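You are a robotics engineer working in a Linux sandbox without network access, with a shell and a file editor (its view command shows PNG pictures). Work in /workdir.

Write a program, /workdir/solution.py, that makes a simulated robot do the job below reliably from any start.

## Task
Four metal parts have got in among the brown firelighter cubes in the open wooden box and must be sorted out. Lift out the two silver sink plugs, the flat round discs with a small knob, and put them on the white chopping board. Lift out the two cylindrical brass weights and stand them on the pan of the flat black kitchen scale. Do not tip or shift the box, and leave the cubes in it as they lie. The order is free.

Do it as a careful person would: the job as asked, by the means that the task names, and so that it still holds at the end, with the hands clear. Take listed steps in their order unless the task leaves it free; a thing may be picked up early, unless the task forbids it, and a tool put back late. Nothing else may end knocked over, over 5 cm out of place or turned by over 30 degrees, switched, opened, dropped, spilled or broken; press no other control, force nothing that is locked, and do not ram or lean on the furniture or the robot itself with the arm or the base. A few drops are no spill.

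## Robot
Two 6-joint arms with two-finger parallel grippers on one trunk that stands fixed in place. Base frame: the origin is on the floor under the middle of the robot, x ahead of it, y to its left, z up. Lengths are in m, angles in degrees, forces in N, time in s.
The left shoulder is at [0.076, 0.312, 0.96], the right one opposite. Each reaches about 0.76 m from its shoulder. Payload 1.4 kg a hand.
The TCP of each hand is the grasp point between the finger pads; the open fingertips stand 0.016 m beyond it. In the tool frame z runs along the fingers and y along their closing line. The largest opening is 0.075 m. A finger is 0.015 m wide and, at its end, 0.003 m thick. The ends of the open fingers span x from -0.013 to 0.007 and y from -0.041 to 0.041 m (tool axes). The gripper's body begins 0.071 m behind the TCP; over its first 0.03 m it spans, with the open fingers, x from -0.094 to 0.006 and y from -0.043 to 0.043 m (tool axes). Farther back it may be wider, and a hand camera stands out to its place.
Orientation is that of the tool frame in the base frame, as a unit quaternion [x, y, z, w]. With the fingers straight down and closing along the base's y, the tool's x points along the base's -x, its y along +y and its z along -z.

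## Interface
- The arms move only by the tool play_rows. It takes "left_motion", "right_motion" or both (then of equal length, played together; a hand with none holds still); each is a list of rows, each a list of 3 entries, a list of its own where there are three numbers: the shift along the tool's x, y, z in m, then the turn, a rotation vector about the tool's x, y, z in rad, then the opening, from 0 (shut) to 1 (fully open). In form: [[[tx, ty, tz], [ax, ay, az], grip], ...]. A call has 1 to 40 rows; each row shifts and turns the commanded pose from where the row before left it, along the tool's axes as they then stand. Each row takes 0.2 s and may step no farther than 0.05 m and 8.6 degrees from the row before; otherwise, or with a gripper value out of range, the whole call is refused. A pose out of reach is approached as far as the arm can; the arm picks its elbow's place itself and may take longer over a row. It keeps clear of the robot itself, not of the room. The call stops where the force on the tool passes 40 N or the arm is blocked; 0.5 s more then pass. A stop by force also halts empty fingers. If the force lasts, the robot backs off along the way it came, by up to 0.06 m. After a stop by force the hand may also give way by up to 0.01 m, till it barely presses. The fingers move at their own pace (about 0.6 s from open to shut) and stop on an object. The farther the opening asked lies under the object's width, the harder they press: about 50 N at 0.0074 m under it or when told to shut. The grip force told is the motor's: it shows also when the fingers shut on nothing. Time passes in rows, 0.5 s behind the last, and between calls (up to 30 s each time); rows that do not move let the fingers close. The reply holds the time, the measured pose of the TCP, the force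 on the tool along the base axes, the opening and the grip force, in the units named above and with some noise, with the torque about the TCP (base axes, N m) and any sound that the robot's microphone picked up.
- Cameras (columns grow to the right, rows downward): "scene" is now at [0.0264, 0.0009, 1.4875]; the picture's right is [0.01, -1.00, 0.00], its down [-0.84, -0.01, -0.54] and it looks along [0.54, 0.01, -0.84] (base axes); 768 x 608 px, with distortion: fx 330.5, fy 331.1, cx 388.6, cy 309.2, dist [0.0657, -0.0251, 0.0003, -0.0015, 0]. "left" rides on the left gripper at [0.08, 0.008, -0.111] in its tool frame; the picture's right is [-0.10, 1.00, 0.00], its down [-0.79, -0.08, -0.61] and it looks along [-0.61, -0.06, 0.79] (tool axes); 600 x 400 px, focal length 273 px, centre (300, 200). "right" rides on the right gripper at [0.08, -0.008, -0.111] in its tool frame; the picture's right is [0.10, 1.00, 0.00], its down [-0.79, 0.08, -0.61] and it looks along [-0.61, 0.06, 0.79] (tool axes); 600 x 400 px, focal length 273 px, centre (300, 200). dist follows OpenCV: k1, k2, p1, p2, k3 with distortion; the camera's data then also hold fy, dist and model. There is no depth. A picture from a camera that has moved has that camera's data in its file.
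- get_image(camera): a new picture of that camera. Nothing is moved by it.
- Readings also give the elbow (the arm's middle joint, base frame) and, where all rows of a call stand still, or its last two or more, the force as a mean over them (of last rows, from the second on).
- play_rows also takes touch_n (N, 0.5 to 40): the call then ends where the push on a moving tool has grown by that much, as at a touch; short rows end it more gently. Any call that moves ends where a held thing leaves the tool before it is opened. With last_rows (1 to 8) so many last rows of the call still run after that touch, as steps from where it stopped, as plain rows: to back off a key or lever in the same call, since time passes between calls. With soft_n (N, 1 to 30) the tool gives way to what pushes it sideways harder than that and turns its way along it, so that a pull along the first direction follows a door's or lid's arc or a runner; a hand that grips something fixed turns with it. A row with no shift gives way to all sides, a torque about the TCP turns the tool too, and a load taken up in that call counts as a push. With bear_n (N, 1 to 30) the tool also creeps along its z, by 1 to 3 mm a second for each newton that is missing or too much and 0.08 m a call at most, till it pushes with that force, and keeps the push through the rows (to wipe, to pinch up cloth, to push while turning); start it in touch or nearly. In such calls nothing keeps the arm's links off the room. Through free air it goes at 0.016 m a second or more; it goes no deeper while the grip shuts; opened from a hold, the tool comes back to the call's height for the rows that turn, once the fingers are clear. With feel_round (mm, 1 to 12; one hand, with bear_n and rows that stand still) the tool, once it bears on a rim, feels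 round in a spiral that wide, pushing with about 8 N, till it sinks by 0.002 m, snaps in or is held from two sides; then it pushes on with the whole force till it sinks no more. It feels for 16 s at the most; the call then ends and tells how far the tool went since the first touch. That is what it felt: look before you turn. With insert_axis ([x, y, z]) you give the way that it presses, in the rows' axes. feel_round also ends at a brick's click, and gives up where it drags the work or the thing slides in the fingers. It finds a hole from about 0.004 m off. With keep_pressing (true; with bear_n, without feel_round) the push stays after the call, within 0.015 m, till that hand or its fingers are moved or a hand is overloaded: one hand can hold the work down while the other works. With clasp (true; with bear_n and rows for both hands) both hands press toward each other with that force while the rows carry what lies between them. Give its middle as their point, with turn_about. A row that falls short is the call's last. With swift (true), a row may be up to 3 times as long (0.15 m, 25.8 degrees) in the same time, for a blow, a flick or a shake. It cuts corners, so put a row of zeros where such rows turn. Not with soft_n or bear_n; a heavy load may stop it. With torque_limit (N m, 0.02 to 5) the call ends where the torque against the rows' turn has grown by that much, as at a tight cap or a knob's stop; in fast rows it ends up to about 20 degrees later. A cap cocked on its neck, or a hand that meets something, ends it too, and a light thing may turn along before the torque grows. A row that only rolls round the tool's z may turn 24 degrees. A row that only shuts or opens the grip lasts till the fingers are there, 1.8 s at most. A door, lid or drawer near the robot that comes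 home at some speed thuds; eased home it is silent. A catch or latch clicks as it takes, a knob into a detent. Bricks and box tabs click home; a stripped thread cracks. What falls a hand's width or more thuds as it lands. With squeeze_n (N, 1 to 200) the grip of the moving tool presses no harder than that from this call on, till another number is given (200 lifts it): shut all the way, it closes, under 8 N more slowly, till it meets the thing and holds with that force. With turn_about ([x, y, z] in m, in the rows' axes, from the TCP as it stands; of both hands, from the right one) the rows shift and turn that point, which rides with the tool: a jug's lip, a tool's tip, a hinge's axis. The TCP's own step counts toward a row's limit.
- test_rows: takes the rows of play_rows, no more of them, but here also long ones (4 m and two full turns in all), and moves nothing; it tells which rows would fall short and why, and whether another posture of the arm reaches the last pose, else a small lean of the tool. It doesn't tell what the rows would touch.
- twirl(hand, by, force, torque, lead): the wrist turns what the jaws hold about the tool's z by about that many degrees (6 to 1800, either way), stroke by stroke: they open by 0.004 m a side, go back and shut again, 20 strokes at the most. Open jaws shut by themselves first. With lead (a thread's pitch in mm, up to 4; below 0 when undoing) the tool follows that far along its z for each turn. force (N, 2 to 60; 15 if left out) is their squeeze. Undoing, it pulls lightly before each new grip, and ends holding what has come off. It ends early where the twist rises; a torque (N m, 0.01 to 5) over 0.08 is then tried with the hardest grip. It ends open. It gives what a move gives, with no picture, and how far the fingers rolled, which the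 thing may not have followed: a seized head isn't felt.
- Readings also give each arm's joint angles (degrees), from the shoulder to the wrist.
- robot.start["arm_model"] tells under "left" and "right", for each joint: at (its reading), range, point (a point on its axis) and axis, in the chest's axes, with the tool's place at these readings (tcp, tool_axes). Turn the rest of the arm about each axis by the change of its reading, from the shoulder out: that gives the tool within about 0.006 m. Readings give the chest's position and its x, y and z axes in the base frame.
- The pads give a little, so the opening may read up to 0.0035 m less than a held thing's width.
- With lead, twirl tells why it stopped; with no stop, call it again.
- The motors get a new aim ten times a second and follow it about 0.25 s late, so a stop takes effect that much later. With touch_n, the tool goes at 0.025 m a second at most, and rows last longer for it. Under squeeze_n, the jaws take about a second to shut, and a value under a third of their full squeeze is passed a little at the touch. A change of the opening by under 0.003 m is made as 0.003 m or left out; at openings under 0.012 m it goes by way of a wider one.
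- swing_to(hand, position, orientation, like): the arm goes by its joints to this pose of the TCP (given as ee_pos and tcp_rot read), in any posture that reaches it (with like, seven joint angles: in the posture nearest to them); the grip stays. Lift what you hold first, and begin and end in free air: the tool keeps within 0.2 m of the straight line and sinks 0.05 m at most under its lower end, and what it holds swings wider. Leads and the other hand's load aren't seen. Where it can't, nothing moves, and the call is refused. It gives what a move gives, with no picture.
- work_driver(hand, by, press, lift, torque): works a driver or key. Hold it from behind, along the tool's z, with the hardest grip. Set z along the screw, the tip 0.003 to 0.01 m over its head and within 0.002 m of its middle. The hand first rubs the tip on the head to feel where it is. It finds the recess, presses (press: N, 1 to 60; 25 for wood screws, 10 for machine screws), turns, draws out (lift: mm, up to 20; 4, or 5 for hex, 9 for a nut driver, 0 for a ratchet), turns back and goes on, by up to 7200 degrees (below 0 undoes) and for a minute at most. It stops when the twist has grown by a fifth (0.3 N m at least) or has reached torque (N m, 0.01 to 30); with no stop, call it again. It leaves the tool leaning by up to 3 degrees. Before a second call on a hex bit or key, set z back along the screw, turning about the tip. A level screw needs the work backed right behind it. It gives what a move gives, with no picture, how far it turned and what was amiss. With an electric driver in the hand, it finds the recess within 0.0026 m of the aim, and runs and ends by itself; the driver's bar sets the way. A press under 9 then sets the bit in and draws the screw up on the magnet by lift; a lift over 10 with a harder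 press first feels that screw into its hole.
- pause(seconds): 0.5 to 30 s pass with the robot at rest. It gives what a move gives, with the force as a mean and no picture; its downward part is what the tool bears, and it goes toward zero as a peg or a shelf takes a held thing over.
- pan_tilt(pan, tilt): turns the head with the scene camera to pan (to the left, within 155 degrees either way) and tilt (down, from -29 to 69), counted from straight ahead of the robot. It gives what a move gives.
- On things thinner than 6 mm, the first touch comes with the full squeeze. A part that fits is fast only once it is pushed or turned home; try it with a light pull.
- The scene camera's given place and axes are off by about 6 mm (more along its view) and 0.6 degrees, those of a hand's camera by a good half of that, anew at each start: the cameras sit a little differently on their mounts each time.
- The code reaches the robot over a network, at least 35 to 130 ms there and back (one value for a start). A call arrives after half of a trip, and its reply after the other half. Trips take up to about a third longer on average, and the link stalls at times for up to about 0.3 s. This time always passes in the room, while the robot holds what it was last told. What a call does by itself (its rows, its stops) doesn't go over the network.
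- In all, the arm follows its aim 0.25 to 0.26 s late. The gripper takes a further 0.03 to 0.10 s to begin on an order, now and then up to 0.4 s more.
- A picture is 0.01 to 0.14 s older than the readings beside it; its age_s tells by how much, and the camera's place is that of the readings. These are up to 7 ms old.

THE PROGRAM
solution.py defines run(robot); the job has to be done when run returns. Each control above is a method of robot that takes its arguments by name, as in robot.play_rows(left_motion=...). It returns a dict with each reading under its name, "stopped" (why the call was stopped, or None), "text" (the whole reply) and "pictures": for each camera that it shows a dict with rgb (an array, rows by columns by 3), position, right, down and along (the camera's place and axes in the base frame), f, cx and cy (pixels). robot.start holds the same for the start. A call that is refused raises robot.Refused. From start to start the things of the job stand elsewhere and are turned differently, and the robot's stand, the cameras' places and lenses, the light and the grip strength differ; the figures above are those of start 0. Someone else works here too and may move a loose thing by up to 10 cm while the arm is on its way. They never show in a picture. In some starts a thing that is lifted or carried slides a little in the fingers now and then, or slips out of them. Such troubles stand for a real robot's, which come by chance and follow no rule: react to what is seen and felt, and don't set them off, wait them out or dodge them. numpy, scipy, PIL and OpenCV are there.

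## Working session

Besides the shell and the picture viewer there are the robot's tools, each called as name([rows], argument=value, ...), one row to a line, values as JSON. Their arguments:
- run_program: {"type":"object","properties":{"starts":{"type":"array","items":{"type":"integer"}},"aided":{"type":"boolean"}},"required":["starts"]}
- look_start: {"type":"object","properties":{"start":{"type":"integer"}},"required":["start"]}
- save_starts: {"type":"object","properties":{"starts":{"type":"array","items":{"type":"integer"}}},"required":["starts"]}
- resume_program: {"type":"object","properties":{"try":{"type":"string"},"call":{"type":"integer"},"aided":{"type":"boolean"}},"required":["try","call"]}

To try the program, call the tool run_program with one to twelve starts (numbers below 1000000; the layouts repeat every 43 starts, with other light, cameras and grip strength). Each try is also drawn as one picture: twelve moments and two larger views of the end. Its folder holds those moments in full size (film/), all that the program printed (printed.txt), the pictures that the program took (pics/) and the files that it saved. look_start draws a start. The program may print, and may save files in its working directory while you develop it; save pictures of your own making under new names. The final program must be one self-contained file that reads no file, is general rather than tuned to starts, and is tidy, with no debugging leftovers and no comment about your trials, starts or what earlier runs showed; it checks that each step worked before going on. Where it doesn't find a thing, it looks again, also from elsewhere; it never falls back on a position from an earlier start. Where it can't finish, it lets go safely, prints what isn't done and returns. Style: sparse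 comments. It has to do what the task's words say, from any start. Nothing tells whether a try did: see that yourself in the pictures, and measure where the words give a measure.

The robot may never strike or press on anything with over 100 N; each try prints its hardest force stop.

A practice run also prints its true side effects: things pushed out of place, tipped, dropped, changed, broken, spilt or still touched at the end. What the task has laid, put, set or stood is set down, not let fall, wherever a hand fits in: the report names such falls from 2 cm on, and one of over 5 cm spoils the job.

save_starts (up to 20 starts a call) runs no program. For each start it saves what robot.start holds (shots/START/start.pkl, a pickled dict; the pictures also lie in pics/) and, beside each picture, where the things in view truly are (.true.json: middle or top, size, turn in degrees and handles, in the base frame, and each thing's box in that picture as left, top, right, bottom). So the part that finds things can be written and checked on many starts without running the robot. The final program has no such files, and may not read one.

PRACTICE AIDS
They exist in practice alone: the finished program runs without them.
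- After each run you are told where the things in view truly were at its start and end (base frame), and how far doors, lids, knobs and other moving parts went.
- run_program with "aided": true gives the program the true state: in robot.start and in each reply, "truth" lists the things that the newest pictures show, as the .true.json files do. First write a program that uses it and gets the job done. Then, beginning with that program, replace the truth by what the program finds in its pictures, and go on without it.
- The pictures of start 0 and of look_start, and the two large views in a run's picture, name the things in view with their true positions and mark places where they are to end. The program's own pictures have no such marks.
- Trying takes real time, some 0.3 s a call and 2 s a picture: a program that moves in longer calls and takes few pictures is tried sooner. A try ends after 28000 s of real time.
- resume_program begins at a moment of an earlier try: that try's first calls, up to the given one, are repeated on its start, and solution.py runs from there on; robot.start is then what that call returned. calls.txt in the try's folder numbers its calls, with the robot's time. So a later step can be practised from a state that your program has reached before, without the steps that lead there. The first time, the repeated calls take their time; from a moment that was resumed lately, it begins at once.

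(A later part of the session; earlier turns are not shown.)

```bash
cd /workdir; cat src/a_base.py src/b_see.py
```

```text
"""Sorts two sink plugs and two brass weights out of a box of firelighters.

The head camera finds the box, the board and the scale. The box also serves as the
target on which each hand camera calibrates its arm and finds the parts.
"""
from dataclasses import dataclass
from functools import lru_cache, partial

import cv2
import numpy as np
from scipy.spatial.transform import Rotation

DEG = np.pi / 180
UP = np.array([0.0, 0.0, 1.0])

COUNTER = 0.91
FLOOR, CUBE_TOP, RIM = COUNTER + 0.007, COUNTER + 0.025, COUNTER + 0.07
BOARD_TOP, SCALE_TOP = COUNTER + 0.009, COUNTER + 0.018
BOX, WALL = np.array([0.075, 0.15]), 0.007
BOARD, SCALE = np.array([0.125, 0.175]), np.array([0.085, 0.11])
PAN, PAN_MIDDLE = np.array([0.073, 0.07]), np.array([0.0, 0.018, 0.0])


@dataclass(frozen=True)
class Kind:
    name: str
    goal: str
    radius: float
    shoulder: float
    knob: float
    knob_low: float
    height: float
    grips: tuple  # height of the pads' middle, width there, cost
    slack: float  # how far it may lean as it is set down
    profile: tuple  # radius, bottom and top of body, stem and knob
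    rests: tuple  # tilts at which it comes to rest


PLUG = Kind("plug", "board", 0.034, 0.008, 0.010, 0.0195, 0.026, ((0.018, 0.020, 0), (0.0232, 0.020, 3)), 20 * DEG,
            ((0.0335, 0.003, 0.006), (0.005, 0.008, 0.0195), (0.0096, 0.0215, 0.0245)), (0, 18, 139))
HEAVY = Kind("large weight", "scale", 0.0155, 0.029, 0.0098, 0.0375, 0.045, ((0.016, 0.031, 0), (0.025, 0.031, 1.5), (0.044, 0.0196, 4)), 12 * DEG,
             ((0.0153, 0.0005, 0.0285), (0.0056, 0.029, 0.0375), (0.0094, 0.0395, 0.0435)), (0, 90))
LIGHT = Kind("small weight", "scale", 0.012, 0.0225, 0.0077, 0.030, 0.036, ((0.0145, 0.024, 0), (0.0195, 0.024, 1.5), (0.037, 0.0154, 4)), 12 * DEG,
             ((0.0118, 0.0005, 0.022), (0.0043, 0.0225, 0.030), (0.0073, 0.032, 0.0345)), (0, 90))


@dataclass(eq=False)
class Part:
    kind: Kind
    foot: np.ndarray = None
    axis: np.ndarray = None
    seen: float = 0.0  # how plainly it showed; 0 once it may have moved
    laid: bool = False  # it was set down by hand
    dropped: bool = False
    failures: int = 0

    @property
    def upright(self):
        return self.axis[2] > 0.999

    @property
    def middle(self):
        return self.foot + self.axis * self.kind.height / 2


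class Trouble(Exception):
    """A step did not work as planned."""


# ---------------------------------------------------------------- geometry

def about(axis, angle):
    i, j = (axis + 1) % 3, (axis + 2) % 3
    R = np.zeros(np.shape(angle) + (3, 3))
    R[..., axis, axis] = 1
    R[..., i, i] = R[..., j, j] = np.cos(angle)
    R[..., j, i], R[..., i, j] = np.sin(angle), -np.sin(angle)
    return R


rx, ry, rz = (partial(about, axis) for axis in range(3))


def rot(vector):
    return cv2.Rodrigues(np.asarray(vector, float))[0]


def rotvec(matrix):
    return Rotation.from_matrix(matrix).as_rotvec()


def unit(v):
    return v / (np.linalg.norm(v, axis=-1, keepdims=True) + 1e-12)


def grid(*axes):
    return np.stack(np.meshgrid(*axes, indexing="ij"), -1).reshape(-1, len(axes))


def outside(local, half):
    """Signed distance from a centred rectangle."""
    x, y = np.abs(local[..., 0]) - half[0], np.abs(local[..., 1]) - half[1]
    return np.hypot(np.maximum(x, 0), np.maximum(y, 0)) + np.minimum(np.maximum(x, y), 0)


class Frame:
    """Place and heading of a thing on the counter; heights stay absolute."""

    def __init__(self, xy, yaw, score=0.0):
        self.origin, self.yaw, self.axes, self.score = np.array([xy[0], xy[1], 0.0]), yaw, rz(yaw), score

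    def world(self, points):
        return points @ self.axes.T + self.origin

    def local(self, points):
        return (points - self.origin) @ self.axes

    def shift_from(self, other):
        return np.linalg.norm(self.origin - other.origin) + 0.15 * abs(np.sin(self.yaw - other.yaw))


# ---------------------------------------------------------------- kinematics

SIDE = {"left": 1, "right": -1}
UPPER, FORE, FORE_BEND = 0.264, np.hypot(0.245, 0.06), np.arctan2(0.06, 0.245)
SHOULDER, WRIST, TCP = 0.02, 0.074, np.array([0.044, 0.0, 0.1663])
LEVEL = ry(90 * DEG)
LOWEST = np.array([-140, -80, 28, -83, 8, -112]) * DEG
HIGHEST = np.array([140, 110, 165, 83, 172, 112]) * DEG


def arm_base(hand):
    return np.array([0.06, 0.3 * SIDE[hand], 0.96])


def tool(heading, tilt, roll=0.0):
    """Tool axes for fingers tilted from straight down toward a heading."""
    return rz(heading) @ ry(np.pi / 2 - tilt) @ rx(roll) @ LEVEL


def forward(hand, q):
    s = SIDE[hand]
    R = rz(-s * q[0])
    p = arm_base(hand) + SHOULDER * R[:, 0]
    for angle, link in ((q[1], (0, 0, UPPER)), (q[2] - np.pi / 2, (0.245, 0, 0.06)), (q[3], (WRIST, 0, 0))):
        R = R @ ry(angle)
        p = p + R @ link
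    R = R @ rz(s * (q[4] - np.pi / 2)) @ rx(-s * q[5]) @ LEVEL
    return p + R @ TCP, R


def inverse(hand, p, R):
    """Joint angles for poses; the elbow comes out straight for those too far."""
    s = SIDE[hand]
    w = p - R @ TCP - arm_base(hand)
    swing = np.arctan2(w[..., 1], w[..., 0])
    M = rz(-swing) @ R
    yaw, pitch = np.arcsin(M[..., 1, 2].clip(-1, 1)), np.arctan2(-M[..., 2, 2], M[..., 0, 2])
    N = rz(-yaw) @ ry(-pitch) @ M
    u = np.hypot(w[..., 0], w[..., 1]) - SHOULDER - WRIST * np.cos(pitch)
    v = w[..., 2] + WRIST * np.sin(pitch)
    d = np.hypot(u, v).clip(0.05, UPPER + FORE - 1e-6)
    lift = np.arctan2(u, v) - np.arccos((UPPER**2 + d * d - FORE**2) / (2 * UPPER * d))
    elbow = np.pi + FORE_BEND - np.arccos((UPPER**2 + FORE**2 - d * d) / (2 * UPPER * FORE))
    return np.stack([-s * swing, lift, elbow, pitch - lift - elbow + np.pi / 2,
                     np.pi / 2 + s * yaw, -s * np.arctan2(N[..., 2, 1], N[..., 1, 1])], -1)


def camera_mount(hand):
    s = SIDE[hand]
    right, along = unit(np.array([-0.0978 * s, 0.9952, 0])), np.array([-0.6091, -0.0598 * s, 0.7908])
    along = unit(along - right * (right @ along))
    return np.array([0.0804, 0.0079 * s, -0.1108 - 0.0004 * s]), np.array([right, np.cross(along, right), along]).T


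# ---------------------------------------------------------------- pictures

def sample(image, pixels):
    shape = pixels.shape[:-1]
    n = int(np.prod(shape))
    table = np.zeros((n // 1024 * 1024 + 1024, 2), np.float32)
    table[:n] = pixels.reshape(-1, 2).clip(-9, 9999)
    values = cv2.remap(image, table.reshape(-1, 1024, 2), None, cv2.INTER_LINEAR)
    return values.reshape((-1,) + image.shape[2:])[:n].reshape(shape + image.shape[2:])


def blur(image, sigma):
    return cv2.GaussianBlur(image, (0, 0), sigma)


class View:
    """An undistorted picture and its camera's pose."""

    def __init__(self, picture):
        self.rgb = picture["rgb"].astype(np.float32)
        self.eye = np.array(picture["position"], float)
        u, _, vt = np.linalg.svd(np.array([picture[k] for k in ("right", "down", "along")], float).T)
        self.axes = u @ vt
        self.f, self.centre = picture["f"], np.array([picture["cx"], picture["cy"]], float)
        if "dist" in picture:
            ideal = np.array([[self.f, 0, self.centre[0]], [0, self.f, self.centre[1]], [0, 0, 1]])
            real = ideal.copy()
            real[1, 1] = picture.get("fy", self.f)
            maps = cv2.initUndistortRectifyMap(real, np.array(picture["dist"], float), None, ideal,
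                                               self.rgb.shape[1::-1], cv2.CV_32FC1)
            self.rgb = cv2.remap(self.rgb, *maps, cv2.INTER_CUBIC).clip(0, 255)
        self.free = np.zeros(self.rgb.shape[:2], np.float32)
        self.free[2:-2, 2:-2] = 1
        r, g, b = cv2.split(blur(self.rgb, 0.8))
        brown = np.clip(((r - b) / (r + 20) - 0.2) / 0.3, 0, 1) * np.clip((r - g) / (0.08 * r + 3), 0, 1)
        vivid = 0.8 * float(np.percentile(np.r_[(r - b)[brown > 0.9], 40], 90))
        self.wood = brown * np.clip((r - b) / vivid, 0, 1)
        self.light = np.log(blur(self.rgb, 0.6).mean(2) + 10)
        deep = blur(np.log((r + 8) / (b + 8)), 2)
        self.depth_of_colour = deep - np.median(np.r_[deep[brown > 0.9], 1]).astype(np.float32)
        self.tensors, self.fitted = {}, False

    def pixels(self, points):
        v = (points - self.eye) @ self.axes
        return self.centre + self.f * v[..., :2] / np.maximum(v[..., 2:], 1e-3)

    def normals(self, points, along):
        u = self.pixels(points)
        t = unit(self.pixels(points + 1e-4 * along) - u)
        return u, np.stack([-t[..., 1], t[..., 0]], -1)


# ---------------------------------------------------------------- box, board and scale

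def search(feature, score, period):
    """Best Frame for a score made of a feature's means over rectangles, seen from above."""
    middle, yaws = np.array([0.6, 0.0]), np.arange(0, period, 4) * DEG
    for step, reach, slack in ((0.005, 0.9, 0.65), (0.0015, 0.27, 0.015)):
        g = np.arange(-round(reach / step), round(reach / step) + 1) * step
        plane = grid(g, g).reshape(len(g), len(g), 2)
        above = feature(middle + plane)
        allowed = (np.linalg.norm(plane, axis=2) < slack)
        best = (-np.inf, None)
        for yaw in yaws:
            turn = cv2.getRotationMatrix2D((len(g) // 2, len(g) // 2), -yaw / DEG, 1)
            turned = cv2.warpAffine(above, turn, above.shape[:2])

            def mean(x, y, hx, hy):
                size = (2 * int(hy / step) + 1, 2 * int(hx / step) + 1)
                return np.roll(cv2.blur(turned, size), (-round(x / step), -round(y / step)), (0, 1))

            xy = middle + plane @ rz(yaw)[:2, :2].T
            values = np.where(allowed & (np.abs(xy[..., 0] - 0.6) < 0.35), score(mean), -np.inf)
            k = np.unravel_index(values.argmax(), values.shape)
            if values[k] > best[0]:
                best = (values[k], Frame(xy[k], yaw, values[k]))
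        if best[1] is None:
            break
        middle, yaws = best[1].origin[:2], best[1].yaw + np.arange(-3, 3.1, 0.75) * DEG
    return best


def at_height(view, image, xy, z):
    return sample(image, view.pixels(np.dstack([xy, np.full(xy.shape[:2], z)])))


def side_steps(mean, half, band):
    """How much a feature rises into a rectangle across each of its sides."""
    hx, hy = half
    return np.array([mean(s * (hx - band), 0, band, hy) - mean(s * (hx + band), 0, band, hy) for s in (-1, 1)]
                    + [mean(0, s * (hy - band), hx, band) - mean(0, s * (hy + band), hx, band) for s in (-1, 1)])


def find_box(view, camera_spread):
    """The box, and the turn and shift of the camera that its known shape asks for."""
    def feature(xy):
        return np.minimum(at_height(view, view.wood, xy, RIM), at_height(view, view.wood, xy, COUNTER))

    value, box = search(feature, lambda mean: mean(0, 0, *BOX) + side_steps(mean, BOX, 0.01).mean(0), 180)
    if value < 0.6:
        return None, None
    pivot = box.origin + RIM * UP
    A = np.eye(6)
    A[3:, :3] = np.cross(np.eye(3), pivot - view.eye).T
    box_spread = np.diag(np.array([1e-4, 1e-4, 5 * DEG, 0.03, 0.03, 1e-4]) ** 2)
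    spread = A @ camera_spread @ A.T + box_spread
    x, _, share, _ = fit_box(view, box, pivot, spread, (6, 4, 3, 3))
    print("box", round(float(value), 2), round(share, 2))  # DEV
    if share < 0.74:
        return None, None
    y = np.linalg.solve(spread, x)
    moved = box_spread @ y
    return Frame(pivot - moved[3:], box.yaw - moved[2], share), camera_spread @ A.T @ y


def find_board(view):
    white = np.log(blur(view.rgb, 0.7).min(2) + 25)

    def score(mean):
        steps = np.clip(side_steps(mean, BOARD, 0.008), -1, 1.5)
        return steps.mean(0) + steps.min(0) + mean(0, 0, *BOARD) - np.log(255)

    value, board = search(lambda xy: at_height(view, white, xy, BOARD_TOP), score, 180)
    print("board", round(float(value), 2))  # DEV
    return board if value > 0.7 else None


def find_scale(view):
    pale = np.log(blur(view.rgb, 0.6)[..., 1:].min(2) + 20)

    def score(mean):
        pan = mean(*PAN_MIDDLE[:2], 0.04, 0.06)
        around = [mean(0, -0.062, 0.032, 0.007), mean(0, -0.106, 0.032, 0.004),
                  mean(0.039, -0.0855, 0.005, 0.013), mean(-0.039, -0.0855, 0.005, 0.013)]
        display = mean(0, -0.0855, 0.031, 0.013) - np.maximum(np.max(around, 0), pan)
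        beside = np.maximum(mean(0, 0.077, 0.03, 0.005), mean(0, 0.103, 0.03, 0.005))
        logo = mean(0, 0.09, 0.022, 0.004) - np.maximum(beside, pan)
        return np.minimum(display, 2 * logo) + 0.5 * (display + logo)

    value, scale = search(lambda xy: at_height(view, pale, xy, SCALE_TOP), score, 360)
    print("scale", round(float(value), 2))  # DEV
    return scale if value > 1.3 else None


FOOT, SKYLINE, LIP, CORNER = range(4)


def box_edges(box, eye):
    """Points on the box's visible rounded edges, with directions, wood sides and kinds."""
    eye, half, radius = box.local(eye), np.array([0.0746, 0.15]), 0.0028
    rows = []

    def add(a, za, b, zb, inward, kind):
        a, b = np.r_[a, za], np.r_[b, zb]
        n = round(np.linalg.norm(b - a) / 0.005)
        side = unit(np.cross(b - a, a - eye))
        side *= np.sign(side @ inward)
        points = a + (b - a) * np.linspace(0.08, 0.92, n)[:, None] - radius * side
        rows.append(np.hstack([points, np.tile(np.r_[unit(b - a), side, kind], (n, 1))]))

    corners = np.array([[1, 1], [-1, 1], [-1, -1], [1, -1]])
    faces = (corners + np.roll(corners, -1, 0)) / 2
    beyond = faces @ eye[:2] - np.abs(faces) @ BOX
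    outer, inner = half - radius, half - 0.0074 + radius
    low, high = COUNTER + radius - 0.0004, RIM - radius + 0.0003
    for i, face in enumerate(faces):
        a, b = corners[i], corners[(i + 1) % 4]
        if beyond[i] > 0:
            add(a * outer, low, b * outer, low, np.r_[-face, 1], FOOT)
        else:
            add(a * outer, high, b * outer, high, np.r_[-face, -1], SKYLINE)
        if beyond[i] > -WALL:
            add(a * inner, high, b * inner, high, np.r_[face, -1], LIP)
        if (beyond[i] > 0) != (beyond[i - 1] > 0):
            add(a * outer, COUNTER, a * outer, RIM, np.r_[-a, 0], CORNER)
    e = np.vstack(rows)
    return box.world(e[:, :3]), e[:, 3:6] @ box.axes.T, e[:, 6:9] @ box.axes.T, e[:, 9]


def edges_in_view(view, box):
    points, along, inward, kinds = box_edges(box, view.eye)
    u, n = view.normals(points, along)
    n *= np.sign(((view.pixels(points + 1e-4 * inward) - u) * n).sum(1))[:, None]
    ahead = (points - view.eye) @ view.axes[:, 2] > 0.03
    return points[ahead], u[ahead], n[ahead], kinds[ahead]


def measure_edges(view, u, n, kinds, reach):
    """Offset along each normal to the likeliest box edge, and the trust in it."""
    s = np.arange(-reach - 4, reach + 4.01, 0.5)
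    t = np.stack([-n[:, 1], n[:, 0]], 1)
    pixels = u[:, None, None] + s[:, None, None] * n[:, None, None] + np.array([[-2], [0], [2]]) * t[:, None, None]
    wood, colour, light, free = (sample(im, pixels).mean(2) for im in (view.wood, view.rgb, view.light, view.free))
    k = np.arange(8, len(s) - 8)

    def band(profile, first, last):
        return np.mean([profile[:, k + m] for m in range(first, last + 1)], 0)

    slope = np.linalg.norm(colour[:, 2:] - colour[:, :-2], axis=2)
    sharp = np.sqrt(slope[:, k - 1] / (np.linalg.norm(colour[:, k], axis=2) + 40))
    into_wood = np.clip(band(wood, 3, 8) - band(wood, -8, -3), 0, 1)
    onto_lip = np.clip(2 * (band(light, 2, 4) - band(light, -4, -2)), 0, 1) * band(wood, 2, 5)
    value = np.where((kinds == LIP)[:, None], onto_lip, into_wood) * sharp
    value *= (band(free, -7, 7) > 0.99) * np.exp(-0.5 * (s[k] / reach) ** 2)
    window = k[value.argmax(1)][:, None] + np.arange(-4, 5)
    peak = np.take_along_axis(slope, window - 1, 1)
    peak = np.clip(peak - 0.5 * peak.max(1, keepdims=True), 0, None) + 1e-9
    top = value.max(1)
    return (s[window] * peak).sum(1) / peak.sum(1), np.clip(top / 0.15, 0, 1) * (top > 0.03)


def likely_turns(view, box, count):
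    """Turns of the camera that lay the box's outline on the wood in the picture."""
    _, u, n, kinds = edges_in_view(view, box)
    u, n = u[kinds != LIP], n[kinds != LIP]
    rays = np.c_[(u - view.centre) / view.f, np.ones(len(u))]
    angles = np.arange(-8, 8.1, 0.8)
    turns = grid(angles, angles, np.arange(-6, 7, 3)) * DEG
    v = np.einsum("kji,nj->kni", Rotation.from_rotvec(turns).as_matrix(), rays)
    u = view.centre + view.f * v[..., :2] / v[..., 2:]
    wood = blur(view.wood, 2)
    free = sample(view.free, u + 5 * n) * sample(view.free, u - 5 * n)
    value = ((sample(wood, u + 5 * n) - sample(wood, u - 5 * n) - 0.1) * free).sum(1)
    for _ in range(count):
        best = turns[value.argmax()]
        value[np.linalg.norm(turns - best, axis=1) < 2.9 * DEG] = -np.inf
        yield view.axes @ best


def fit_box(view, box, pivot, spread, reaches, start=np.zeros(6)):
    """Turn about the pivot and shift that fit the camera to the box; the view is left as it was.

    Also gives the fit's information matrix, and the share and number of edge points that agree.
    """
    eye, axes, prior, x = view.eye, view.axes, np.linalg.inv(spread), start

    def place():
        view.axes, view.eye = rot(x[:3]) @ axes, pivot + rot(x[:3]) @ (eye - pivot) + x[3:]

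    for reach in reaches:
        place()
        points, u, n, kinds = edges_in_view(view, box)
        offset, trust = measure_edges(view, u, n, kinds, reach)
        target, seen = u + offset[:, None] * n, sample(view.free, u) > 0.99
        for _ in range(5):
            place()
            u = view.pixels(points)
            miss = ((target - u) * n).sum(1)
            depth = np.maximum((points - view.eye) @ view.axes[:, 2:], 0.02)
            g = np.c_[view.f * n, -((u - view.centre) * n).sum(1)] / depth @ view.axes.T
            J = -np.c_[np.cross(points - pivot - x[3:], g), g]
            weight = trust * np.where(kinds == FOOT, 0.4, 1) / (1 + (miss / (0.2 * reach)) ** 2) ** 2 / 4
            information = J.T @ (weight[:, None] * J)
            x = x + np.linalg.solve(information + prior, J.T @ (weight * miss) - prior @ x)
    view.eye, view.axes = eye, axes
    agreeing = ((np.abs(miss) < 1.3) & (trust > 0.1)).sum()
    return x, information, agreeing / max(1, seen.sum()), agreeing
```

```bash
cd /workdir; cat src/c_parts.py src/d_arm.py
```

```text
# ---------------------------------------------------------------- fingers and parts

FINGER_OUTLINE = np.array([[7.5, 41.2, 11], [7.5, 42, 1], [7.5, 44.3, -9], [7.5, 50, -25.5], [7.5, 59, -45.7],
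                           [0.5, 37.5, 13], [-5.5, 37.5, 10], [-11, 37.5, 5.8], [-26, 37.5, -15]]) / 1000
FINGER_HULL = np.array([[7, -3, 20], [7, 8, 20], [-12, -3, 20], [-12, 8, 20],
                        [8, 36, -60], [8, -3, -60], [-80, -4, -60], [-80, 36, -60]]) / 1000
HAND_FOCAL, HAND_CENTRE, WIDEST = 272.9, np.array([300.0, 200.0]), 0.075


def hand_pixels(hand, points):
    eye, axes = camera_mount(hand)
    v = (points - eye) @ axes
    return HAND_CENTRE + HAND_FOCAL * v[..., :2] / np.maximum(v[..., 2:], 1e-3)


def free_of_fingers(hand, width):
    free = np.zeros((400, 600), np.float32)
    free[2:275, 2:-2] = 1
    for s in (-1, 1):
        u = hand_pixels(hand, (FINGER_HULL + [0, width / 2, 0]) * [1, s, 1])
        cv2.fillConvexPoly(free, cv2.convexHull(u.round().astype(np.int32)), 0)
    return free


def fit_mount(hand, views):
    """How far the camera sits from its given place, from the outline of the open fingers."""
    slopes = []
    for view in views:
        grey = np.sqrt(blur(view.rgb.mean(2), 0.8) + 5)
        slopes.append(np.dstack([cv2.Sobel(grey, -1, 1, 0), cv2.Sobel(grey, -1, 0, 1)]) / 8)
    pieces = []
    for s in (-1, 1):
        for i in (0, 1, 2, 3, 5, 6, 7):
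            a, b = FINGER_OUTLINE[i:i + 2] * [1, s, 1]
            t = hand_pixels(hand, b) - hand_pixels(hand, a)
            n = max(3, int(np.linalg.norm(t) / 3))
            outward = unit(np.array([t[1], -t[0]])) * np.sign(t[1]) * s * (1 if i < 4 else -1)
            rises = [slope @ outward.astype(np.float32) for slope in slopes]
            response = np.mean([np.tanh(np.maximum(r, -0.4 * r) / 0.8) for r in rises], 0)
            pieces.append((a + (b - a) * ((np.arange(n) + 0.5) / n)[:, None], response))
    shift = np.zeros(3)
    for span, n in (((0.009, 0.009, 0.024), 19), ((0.001, 0.001, 0.003), 9)):
        shifts = shift + grid(*[np.linspace(-a, a, n) for a in span]) @ camera_mount(hand)[1].T
        value = sum(sample(r, hand_pixels(hand, p - shifts[:, None])).sum(1) for p, r in pieces)
        shift = shifts[value.argmax()]
    print("mount", hand, (shift * 1000).round(1), round(value.max() / sum(len(p) for p, _ in pieces), 2))  # DEV
    return shift


def in_sight(box, eye, points, margin=0.0):
    """Whether the box's walls leave the points open to the eye."""
    eye, points = box.local(eye), box.local(points)
    rise = np.maximum(eye[..., 2:] - points[..., 2:], 1e-6)
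    at_rim = points + (eye - points) * np.clip((RIM - points[..., 2:]) / rise, 0, 1)
    inside = outside(points, BOX) < 0
    clear = np.all([outside(points + (at_rim - points) * t, BOX) > margin for t in (0.33, 0.67, 1)], 0)
    return np.where(inside, outside(at_rim, BOX - WALL) < -margin, clear)


def axes_along(axis, toward):
    """Right-handed axes whose z is the axis and whose x leans the given way."""
    x = unit(toward - axis * (toward * axis).sum(-1, keepdims=True))
    return np.stack([x, np.cross(axis, x), np.broadcast_to(axis, x.shape)], -1)


def depth_of(kind, axis):
    """How far a part reaches below the middle of its foot."""
    sin = np.sqrt(np.maximum(1 - axis[..., 2] ** 2, 0))
    return np.max([r * sin - z * axis[..., 2] for r, *ends in kind.profile for z in ends], 0)


@lru_cache
def outline_of(kind):
    """A part's edge points and their directions, x toward the eye, and which show from each elevation."""
    rows = []
    for i, (radius, low, high) in enumerate(kind.profile):
        count = 0 if i == 1 else 10 + int(420 * radius)
        for a in (np.arange(count) + 0.5) * 2 * np.pi / max(count, 1):
            for z, s in ((low, -1), (high, 1)):
                faint = s * (np.cos(a) > 0 and high - low < 0.01)
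                rows.append([radius * np.cos(a), radius * np.sin(a), z, -np.sin(a), np.cos(a), 0, faint])
        for z in np.arange(low + 0.002, high - 0.001, 0.004):
            rows += [[0, s * radius, z, 0, 0, 1, 0] for s in (-1, 1)]
    rows, rays = np.array(rows), ry(np.arange(90, -91, -5) * DEG)[:, :, 0]
    points = rows[:, None, :3] + rays[:, None, None] * np.arange(0.001, 0.08, 0.001)[:, None]
    r, z = np.hypot(points[..., 0], points[..., 1]), points[..., 2]
    hidden = np.any([(r < radius - 2e-4) & (z > low + 2e-4) & (z < high - 2e-4) for radius, low, high in kind.profile], (0, 3))
    shows = ~hidden & (rows[:, 6] * rays[:, 2:] <= 0)
    return rows[:, :3], rows[:, 3:6], shows / shows.sum(1, keepdims=True)


def edge_tensor(view, sigma):
    if sigma not in view.tensors:
        colour = np.log(blur(view.rgb, 0.6) + 14)
        gx, gy = (cv2.Sobel(colour, -1, *d) / 8 for d in ((1, 0), (0, 1)))
        view.tensors[sigma] = blur(np.dstack([(gx * gx).sum(2), (gx * gy).sum(2), (gy * gy).sum(2)]), sigma)
    return view.tensors[sigma]


def evidence(view, box, kind, feet, axis, sigma):
    """Summed agreement of the picture with a part in each pose, and the weight of what shows."""
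    offsets, directions, shows = outline_of(kind)
    ray = unit(view.eye - feet)
    axes = np.swapaxes(axes_along(axis, ray), 1, 2)
    points, directions = feet[:, None] + offsets @ axes, directions @ axes
    u, n = view.normals(points, directions)
    xx, xy, yy = np.moveaxis(sample(edge_tensor(view, sigma), u), -1, 0)
    across = np.maximum(xx * n[..., 0] ** 2 + 2 * xy * n[..., 0] * n[..., 1] + yy * n[..., 1] ** 2, 0)
    across, along = np.sqrt(across), np.sqrt(np.maximum(xx + yy - across, 0))
    elevation = np.arcsin((ray * axis).sum(1).clip(-1, 1))
    weight = shows[np.round(elevation / (5 * DEG)).astype(int) + 18] * sample(view.free, u)
    weight *= in_sight(box, view.eye, points, 0.002) * np.sqrt(1.001 - (directions @ ray[..., None])[..., 0] ** 2)
    weight *= np.minimum(1, 0.2 / np.linalg.norm(view.eye - feet, axis=1))[:, None]
    votes = weight * (across - along) / (across + along + 0.03)
    one_sided = np.abs((votes * (n @ [1, 1j]) ** 2).sum(1))
    total, weight = votes.sum(1) - 0.7 * one_sided, weight.sum(1)
    if kind is not PLUG:  # brass is of a deeper colour than the box, the cubes of a paler one
        body = feet + axis * kind.shoulder / 2
        paler = np.clip(0.1 - sample(view.depth_of_colour, view.pixels(body)), 0, 0.4)
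        total -= 0.25 * weight * paler * (outside(box.local(body), BOX) < 0)
    return total, weight


def match(views, box, kind, feet, axis=UP, sigma=0.7):
    values = []
    for rows in np.array_split(np.c_[feet, np.broadcast_to(axis, feet.shape)], len(feet) // 500 + 1):
        total, weight = sum((np.array(evidence(view, box, kind, rows[:, :3], rows[:, 3:], sigma)) for view in views),
                            np.zeros((2, len(rows))))
        values.append(total / (weight + 0.2 + 0.08 * len(views)))
    return np.concatenate(values)


def find_upright(views, box, kind, feet):
    value = match(views, box, kind, feet)
    g = np.arange(-4, 5) * 0.0005
    feet = feet[value.argmax()] + grid(g, g, [0])
    value = match(views, box, kind, feet)
    return value.max(), feet[value.argmax()], UP


def find_fallen(views, box, kind, places):
    """The best pose of a part that lies anyhow above one of the places."""
    rng, n, rests = np.random.default_rng(0), 6000 + 8 * len(places), np.array(kind.rests) * DEG
    tilts = np.where(rng.random(n) < 0.6, rng.choice(rests[1:], n), np.arccos(rng.uniform(-1, 1, n)))
    axis = (rz(rng.uniform(0, 2 * np.pi, n)) @ ry(tilts))[:, :, 2]
    poses = np.c_[places[rng.integers(len(places), size=n)], rng.exponential(0.003, n), axis]
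    for keep, sigma, spread in ((1000, 2.5, 1), (500, 2.5, 1), (250, 1.6, 0.7), (120, 1.6, 0.5),
                                (60, 0.7, 0.4), (30, 0.7, 0.3), (15, 0.7, 0.15), (1, 0.7, 0)):
        poses[:, 3], poses[:, 4:] = poses[:, 3].clip(0, 0.03), unit(poses[:, 4:])
        lift, axis = poses[:, 3], poses[:, 4:]
        feet = poses[:, :3] - axis * [1, 1, 0] * kind.height / 2 + (lift + depth_of(kind, axis))[:, None] * UP
        odd = np.abs(np.arccos(axis[:, 2:]) - rests).min(1) / (20 * DEG) + lift / 0.015
        value = match(views, box, kind, feet, axis, sigma) - 0.04 * np.minimum(odd, 1)
        best = np.argsort(-value)[:keep]
        noise = rng.normal(0, spread, (6 * keep, 7)) * [0.003, 0.003, 0, 0.003, 0.15, 0.15, 0.15]
        poses = np.vstack([poses[best], np.tile(poses[best], (6, 1)) + noise])
    return value[best[0]], feet[best[0]], axis[best[0]]


def changed_places(before, after):
    """Places on the counter where two pictures of a resting camera differ most."""
    change = np.abs(np.log(blur(after.rgb, 1) + 20) - np.log(blur(before.rgb, 1) + 20)).max(2)
    _, _, _, middles = cv2.connectedComponentsWithStats((blur(np.minimum(change, 0.6), 2.5) > 0.38).astype(np.uint8))
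    rays = np.c_[(middles[1:] - after.centre) / after.f, np.ones(len(middles) - 1)] @ after.axes.T
    return after.eye + rays * (COUNTER + 0.02 - after.eye[2]) / np.minimum(rays[:, 2:], -0.01)


# ---------------------------------------------------------------- arms

PAD = np.array([0.0, 0.0, 0.006])
AIRBORNE = RIM + 0.018


def hand_shape(hand, width):
    """Points on the gripper and its camera, in tool axes."""
    z = np.arange(0.016, -0.072, -0.004)
    thick = np.interp(-z, [-0.016, 0, 0.01, 0.025, 0.046, 0.06], [0.003, 0.0045, 0.007, 0.0125, 0.0215, 0.026])
    top = np.interp(-z, [-0.016, -0.005, 0.015, 0.03, 0.06], [0.003, -0.012, -0.026, -0.043, -0.07])
    fingers = [np.c_[x + 0 * z, s * (width / 2 + y) + 0 * z, z]
               for s in (-1, 1) for x, y in ((0.007, 0), (0.007, thick), (top, 0.002))]
    eye, axes = camera_mount(hand)
    body = grid([0.006, -0.094], np.linspace(-0.05, 0.05, 5), [-0.071, -0.101])
    stalk = grid(np.arange(-0.01, 0.08, 0.008), eye[1] + np.array([-0.008, 0.008]), [-0.107, -0.125])
    side = np.array([-0.0145, 0, 0.0145])
    return np.vstack(fingers + [body, stalk, eye + (grid(side, side, side[::2]) - [0, 0, 0.012]) @ axes.T])


def placed(pose, points):
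    return pose[0][..., None, :] + points @ np.swapaxes(pose[1], -1, -2)


class Arm:
    """One arm. Poses are true ones; the gap to the readings is learnt from views of the box."""

    PRIOR = np.array([1.6 * DEG] * 6 + [1.0 * DEG] * 3 + [0.006] * 3 + [0.007] * 3)
    DRIFT = np.array([0.0] * 6 + [0.2 * DEG] * 3 + [0.001] * 3 + [0.0] * 3)

    def __init__(self, robot, hand):
        self.robot, self.hand = robot, hand
        self.errors, self.spread, self.misfits = np.zeros(15), np.diag(self.PRIOR**2), 0
        self.camera_shift, self.finger_views = np.zeros(3), []
        self.grip, self.load, self.route, self.parked = 1.0, None, [], False
        self.take_in(robot.start)
        self.command, self.lag = self.q, np.zeros(6)

    def take_in(self, reply):
        axes = Rotation.from_quat(reply[self.hand + "_tcp_rot"]).as_matrix()
        self.q = inverse(self.hand, np.array(reply[self.hand + "_ee_pos"]), axes)
        self.width = reply[self.hand + "_width"]

    def pose_at(self, q, errors=None):
        e = self.errors if errors is None else errors
        p, R = forward(self.hand, q + e[:6])
        true = R @ rot(e[6:9])
        return p + R @ e[9:12] + e[12:] - true @ self.camera_shift, true

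    def joints_for(self, pose):
        e = self.errors
        R = pose[1] @ rot(e[6:9]).T
        p = pose[0] + pose[1] @ self.camera_shift - R @ e[9:12] - e[12:]
        return inverse(self.hand, p, R) - e[:6]

    def true_joints(self, pose):
        return inverse(self.hand, pose[0] - self.errors[12:], pose[1])

    def spare(self, pose):
        """How far the nearest joint, as read or in truth, is from its limit."""
        q = np.stack([self.joints_for(pose), self.true_joints(pose)])
        return np.minimum(q - LOWEST, HIGHEST - q).min((0, -1))

    @property
    def pose(self):
        return self.pose_at(self.q)

    def shape(self):
        return np.vstack([hand_shape(self.hand, self.width)] + ([self.load] if self.holding else []))

    @property
    def holding(self):
        return self.load is not None and self.width > 0.003

    def run_rows(self, rows):
        self.parked = False
        for first in range(0, len(rows), 40):
            try:
                reply = self.robot.play_rows(**{self.hand + "_motion": rows[first:first + 40]})
            except self.robot.Refused as refusal:
                reply = dict(self.robot.pause(seconds=0.5), stopped=refusal)
            self.take_in(reply)
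            REPLIES.append((len(STEPS), self.hand, reply["text"]))  # DEV
            if reply["stopped"]:
                self.command = self.q
                raise Trouble(f"the {self.hand} arm stopped: {reply['stopped']}")
            if "out of reach" in reply["text"]:  # the robot then aims for the axes that the hand has
                self.command = inverse(self.hand, forward(self.hand, self.command)[0], forward(self.hand, self.q)[1])
            if self.load is not None and not self.holding:
                raise Trouble("the part has slipped out")

    def unseen(self, q):
        """Joint motion that the readings hide; it is large near full stretch and follows slowly."""
        true = self.true_joints(self.pose_at(q))
        bend = min(q[2], true[2]) - FORE_BEND
        return np.r_[true - q, np.sqrt(bend**2 + 0.35) - bend]

    def steer(self, way, step):
        """Leads the arm through joint readings, allowing for its lag."""
        rows, unseen = [], self.unseen(self.q)
        for q in way:
            command = q + self.lag
            command[2] = max(command[2], FORE_BEND + 4 * DEG)
            (p0, R0), (p1, R1) = forward(self.hand, self.command), forward(self.hand, command)
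            turn, before, unseen = rotvec(R0.T @ R1), unseen, self.unseen(q)
            n = 1 + int(max(np.linalg.norm(p1 - p0) / step, np.linalg.norm(turn) / (7 * DEG),
                            np.abs(unseen - before).max() / (0.8 * DEG)))
            rows += [[((R0 @ rot(turn * i / n)).T @ (p1 - p0) / n).tolist(), (turn / n).tolist(), self.grip]
                     for i in range(n)]
            self.command = command
        self.run_rows(rows)

    def step_to(self, pose, step=0.008):
        """One move; part of what the arm misses it by is made up in the next."""
        q = self.joints_for(pose)
        self.steer([q], step)
        self.lag = np.clip(self.lag + 0.6 * (q - self.q), -6 * DEG, 6 * DEG)
        STEPS.append((self.hand, q, self.command, self.q, self.pose[0] - pose[0], self.holding))  # DEV
        return self.pose[0] - pose[0]

    def sink_to(self, pose):
        """A step down among things, after which the hand has to be over its aim."""
        if all(np.linalg.norm(self.step_to(pose)[:2]) > 0.008 for _ in range(3)):
            raise Trouble("the hand is off its course")

    @property
    def push(self):
        """How far the command lies below the hand."""
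        return forward(self.hand, self.q)[0][2] - forward(self.hand, self.command)[0][2]

    def lower(self, poses):
        """Follows the poses down and goes on till what is held rests on something."""
        bottom, axes = poses[-1]
        trail = []
        for pose in poses + [(bottom - k * 0.003 * UP, axes) for k in range(1, 12)]:
            (self.step_to if trail else self.sink_to)(pose)
            height, push = self.pose[0][2] - bottom[2], self.push
            if height < 0.03:
                stalled = any(push - p > max(0.012, 3 * abs(z - height)) for z, p in trail[:-1])
                if stalled and push > max(0.004, height) and height < min(trail)[0] + 0.003:
                    return
                trail.append((height, push))
            elif push > 0.03:
                break
        raise Trouble("the part did not come to rest where it should")

    def travel(self, pose, step=0.04):
        """Goes by the joints, with everything kept above the box."""
        start, end, shape = self.q, self.joints_for(pose), self.shape()
        n = 1 + int(max(np.abs(end - start).max() / (6 * DEG), np.linalg.norm(pose[0] - self.pose[0]) / step))
        way = [start + (end - start) * i / n for i in range(1, n + 1)]
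        for q in way[:-1]:
            while placed(self.pose_at(q), shape)[:, 2].min() < AIRBORNE:
                q[1] -= 0.3 * DEG
        self.lag = np.array([0, -0.5, -0.5, 0, 0, 0]) * DEG * (2 if self.holding else 1)
        self.steer(way, 0.045)

    def set_width(self, width):
        self.grip = min(1.0, width / WIDEST)
        self.run_rows([[[0, 0, 0], [0, 0, 0], self.grip]])

    def withdraw(self):
        """Goes up what is left of the way it came down."""
        for pose in self.route[1:]:
            if pose[0][2] > self.pose[0][2]:
                self.step_to(pose)
        for pose in self.route[-1:]:
            self.step_to(pose)
        self.route = []

    def let_go(self, width):
        self.load, self.lag = None, np.zeros(6)
        self.set_width(width)

    def unfold(self):
        p, R = self.pose
        self.steer([self.joints_for((np.array([p[0] - 0.03, p[1], max(p[2], AIRBORNE + 0.03)]), R @ ry(-0.4)))], 0.03)
        self.park()

    def park(self):
        heading = 30 * DEG * SIDE[self.hand]
        if not self.parked:
            self.withdraw()
            self.travel((arm_base(self.hand) + rz(heading) @ [0.26, 0, 0.16], tool(heading, 45 * DEG)))
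            (p0, R0), (p1, R1) = forward(self.hand, self.command), forward(self.hand, self.q)
            print("dev park", self.hand, ((p1 - p0) * 1000).round(), (rotvec(R1 @ R0.T) / DEG).round(1))  # DEV
            if np.linalg.norm(p1 - p0) > 0.014 or np.linalg.norm(rotvec(R1 @ R0.T)) > 1.8 * DEG:
                self.command = self.q  # the robot has reset its aim meanwhile
        self.parked = True

    def snap(self):
        """A picture, posed as well as is known, and the joint angles that go with it."""
        view = View(self.robot.get_image(camera=self.hand)["pictures"][self.hand])
        view.free = free_of_fingers(self.hand, self.width)
        eye, axes = camera_mount(self.hand)
        R = view.axes @ axes.T
        q = inverse(self.hand, view.eye - R @ eye, R)
        if self.width > WIDEST - 0.001 and len(self.finger_views) < 4:
            self.finger_views.append(view)
            self.camera_shift = fit_mount(self.hand, self.finger_views)
        self.pose_view(view, q)
        return view, q

    def pose_view(self, view, q):
        (p, R), (eye, axes) = self.pose_at(q), camera_mount(self.hand)
        view.eye, view.axes = p + R @ (eye + self.camera_shift), R @ axes

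    def look(self, box):
        """Takes a picture, and learns from it where the box shows well enough."""
        view, q = self.snap()
        p, R = self.pose_at(q)
        J = np.array([np.r_[rotvec(R1 @ R.T), p1 - p] / 1e-5
                      for p1, R1 in (self.pose_at(q, self.errors + 1e-5 * e) for e in np.eye(15))]).T
        spread = self.spread + np.diag((self.DRIFT if self.misfits < 3 else self.PRIOR) ** 2)
        expected = J @ spread @ J.T
        fits = [fit_box(view, box, p, expected, (10, 6, 4, 3, 3))]
        if fits[0][2] < 0.85:
            for turn in likely_turns(view, box, 3):
                start = np.r_[turn, (view.eye - p) - rot(turn) @ (view.eye - p)]
                fits.append(fit_box(view, box, p, expected, (14, 10, 6, 4, 3, 3), start))
        x, information, share, count = max(fits, key=lambda fit: fit[3])
        surprise = np.sqrt(x @ np.linalg.solve(expected, x))
        print("look", self.hand, len(fits), round(share, 2), count, round(surprise, 1), (x[:3] / DEG).round(1), (x[3:] * 1000).round(1))  # DEV
        LOG.append(dict(hand=self.hand, q=q, view=slim(view), box=box, share=share, width=self.width))  # DEV
        self.misfits = 0 if share > 0.75 and surprise < 9 else self.misfits + 1
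        if share < 0.6 or count < 40 or surprise > 9:
            return view
        gain = spread @ J.T @ np.linalg.inv(expected)
        left_over = np.linalg.inv(information + np.linalg.inv(expected))
        self.errors = self.errors + gain @ x
        self.spread = spread - gain @ (expected - left_over) @ gain.T
        self.pose_view(view, q)
        view.fitted = True
        LOG[-1]["view"] = slim(view)  # DEV
        return view

    def lookout(self, box, points, weights, turn=0):
        """The pose from which the camera best sees the points and the box, and how well it sees each."""
        rng = np.random.default_rng(turn)
        free = cv2.erode(free_of_fingers(self.hand, WIDEST), np.ones((31, 31), np.uint8))
        shape, base, (eye, _) = hand_shape(self.hand, WIDEST), arm_base(self.hand), camera_mount(self.hand)
        outline = grid([-1, 0, 1], [-1, -0.5, 0, 0.5, 1])
        outline = outline[np.abs(outline).max(1) == 1] * BOX
        rim = box.world(np.c_[outline, np.full(len(outline), RIM)])
        middle = weights @ points / weights.sum()
        bearing = np.arctan2(*(middle - base)[1::-1])
        swing, back, z, yaw, tilt, roll = rng.uniform([-25, 0.0, 1.03, -45, 10, -105],
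                                                      [25, 0.28, 1.19, 45, 75, 105], (20000, 6)).T
        radius = min(np.linalg.norm((middle - base)[:2]), 0.7) - back
        p = base + rz(bearing + swing * DEG)[:, :, 0] * radius[:, None] + (z - base[2])[:, None] * UP
        R = tool(bearing + (swing + yaw) * DEG, tilt * DEG, roll * DEG)
        fine = (self.spare((p, R)) > 0) & (self.joints_for((p, R))[:, 2] > 45 * DEG)
        fine[fine] = placed((p[fine], R[fine]), shape[::3])[..., 2].min(1) > AIRBORNE + 0.025
        p, R, roll = p[fine], R[fine], roll[fine]
        shown = sample(free, hand_pixels(self.hand, (np.vstack([points, rim]) - p[:, None]) @ R))
        eyes = (p + R @ eye)[:, None]
        near = np.minimum(1, 0.19 / np.linalg.norm(eyes - points, axis=2))
        sight = shown[:, :len(points)] * in_sight(box, eyes, points) * near
        framed = np.minimum(shown[:, len(points):].mean(1), 0.85)
        k = np.argmax(sight @ weights / weights.sum() + 0.8 * framed - np.abs(roll) / 500)
        return (p[k], R[k]), sight[k]
```

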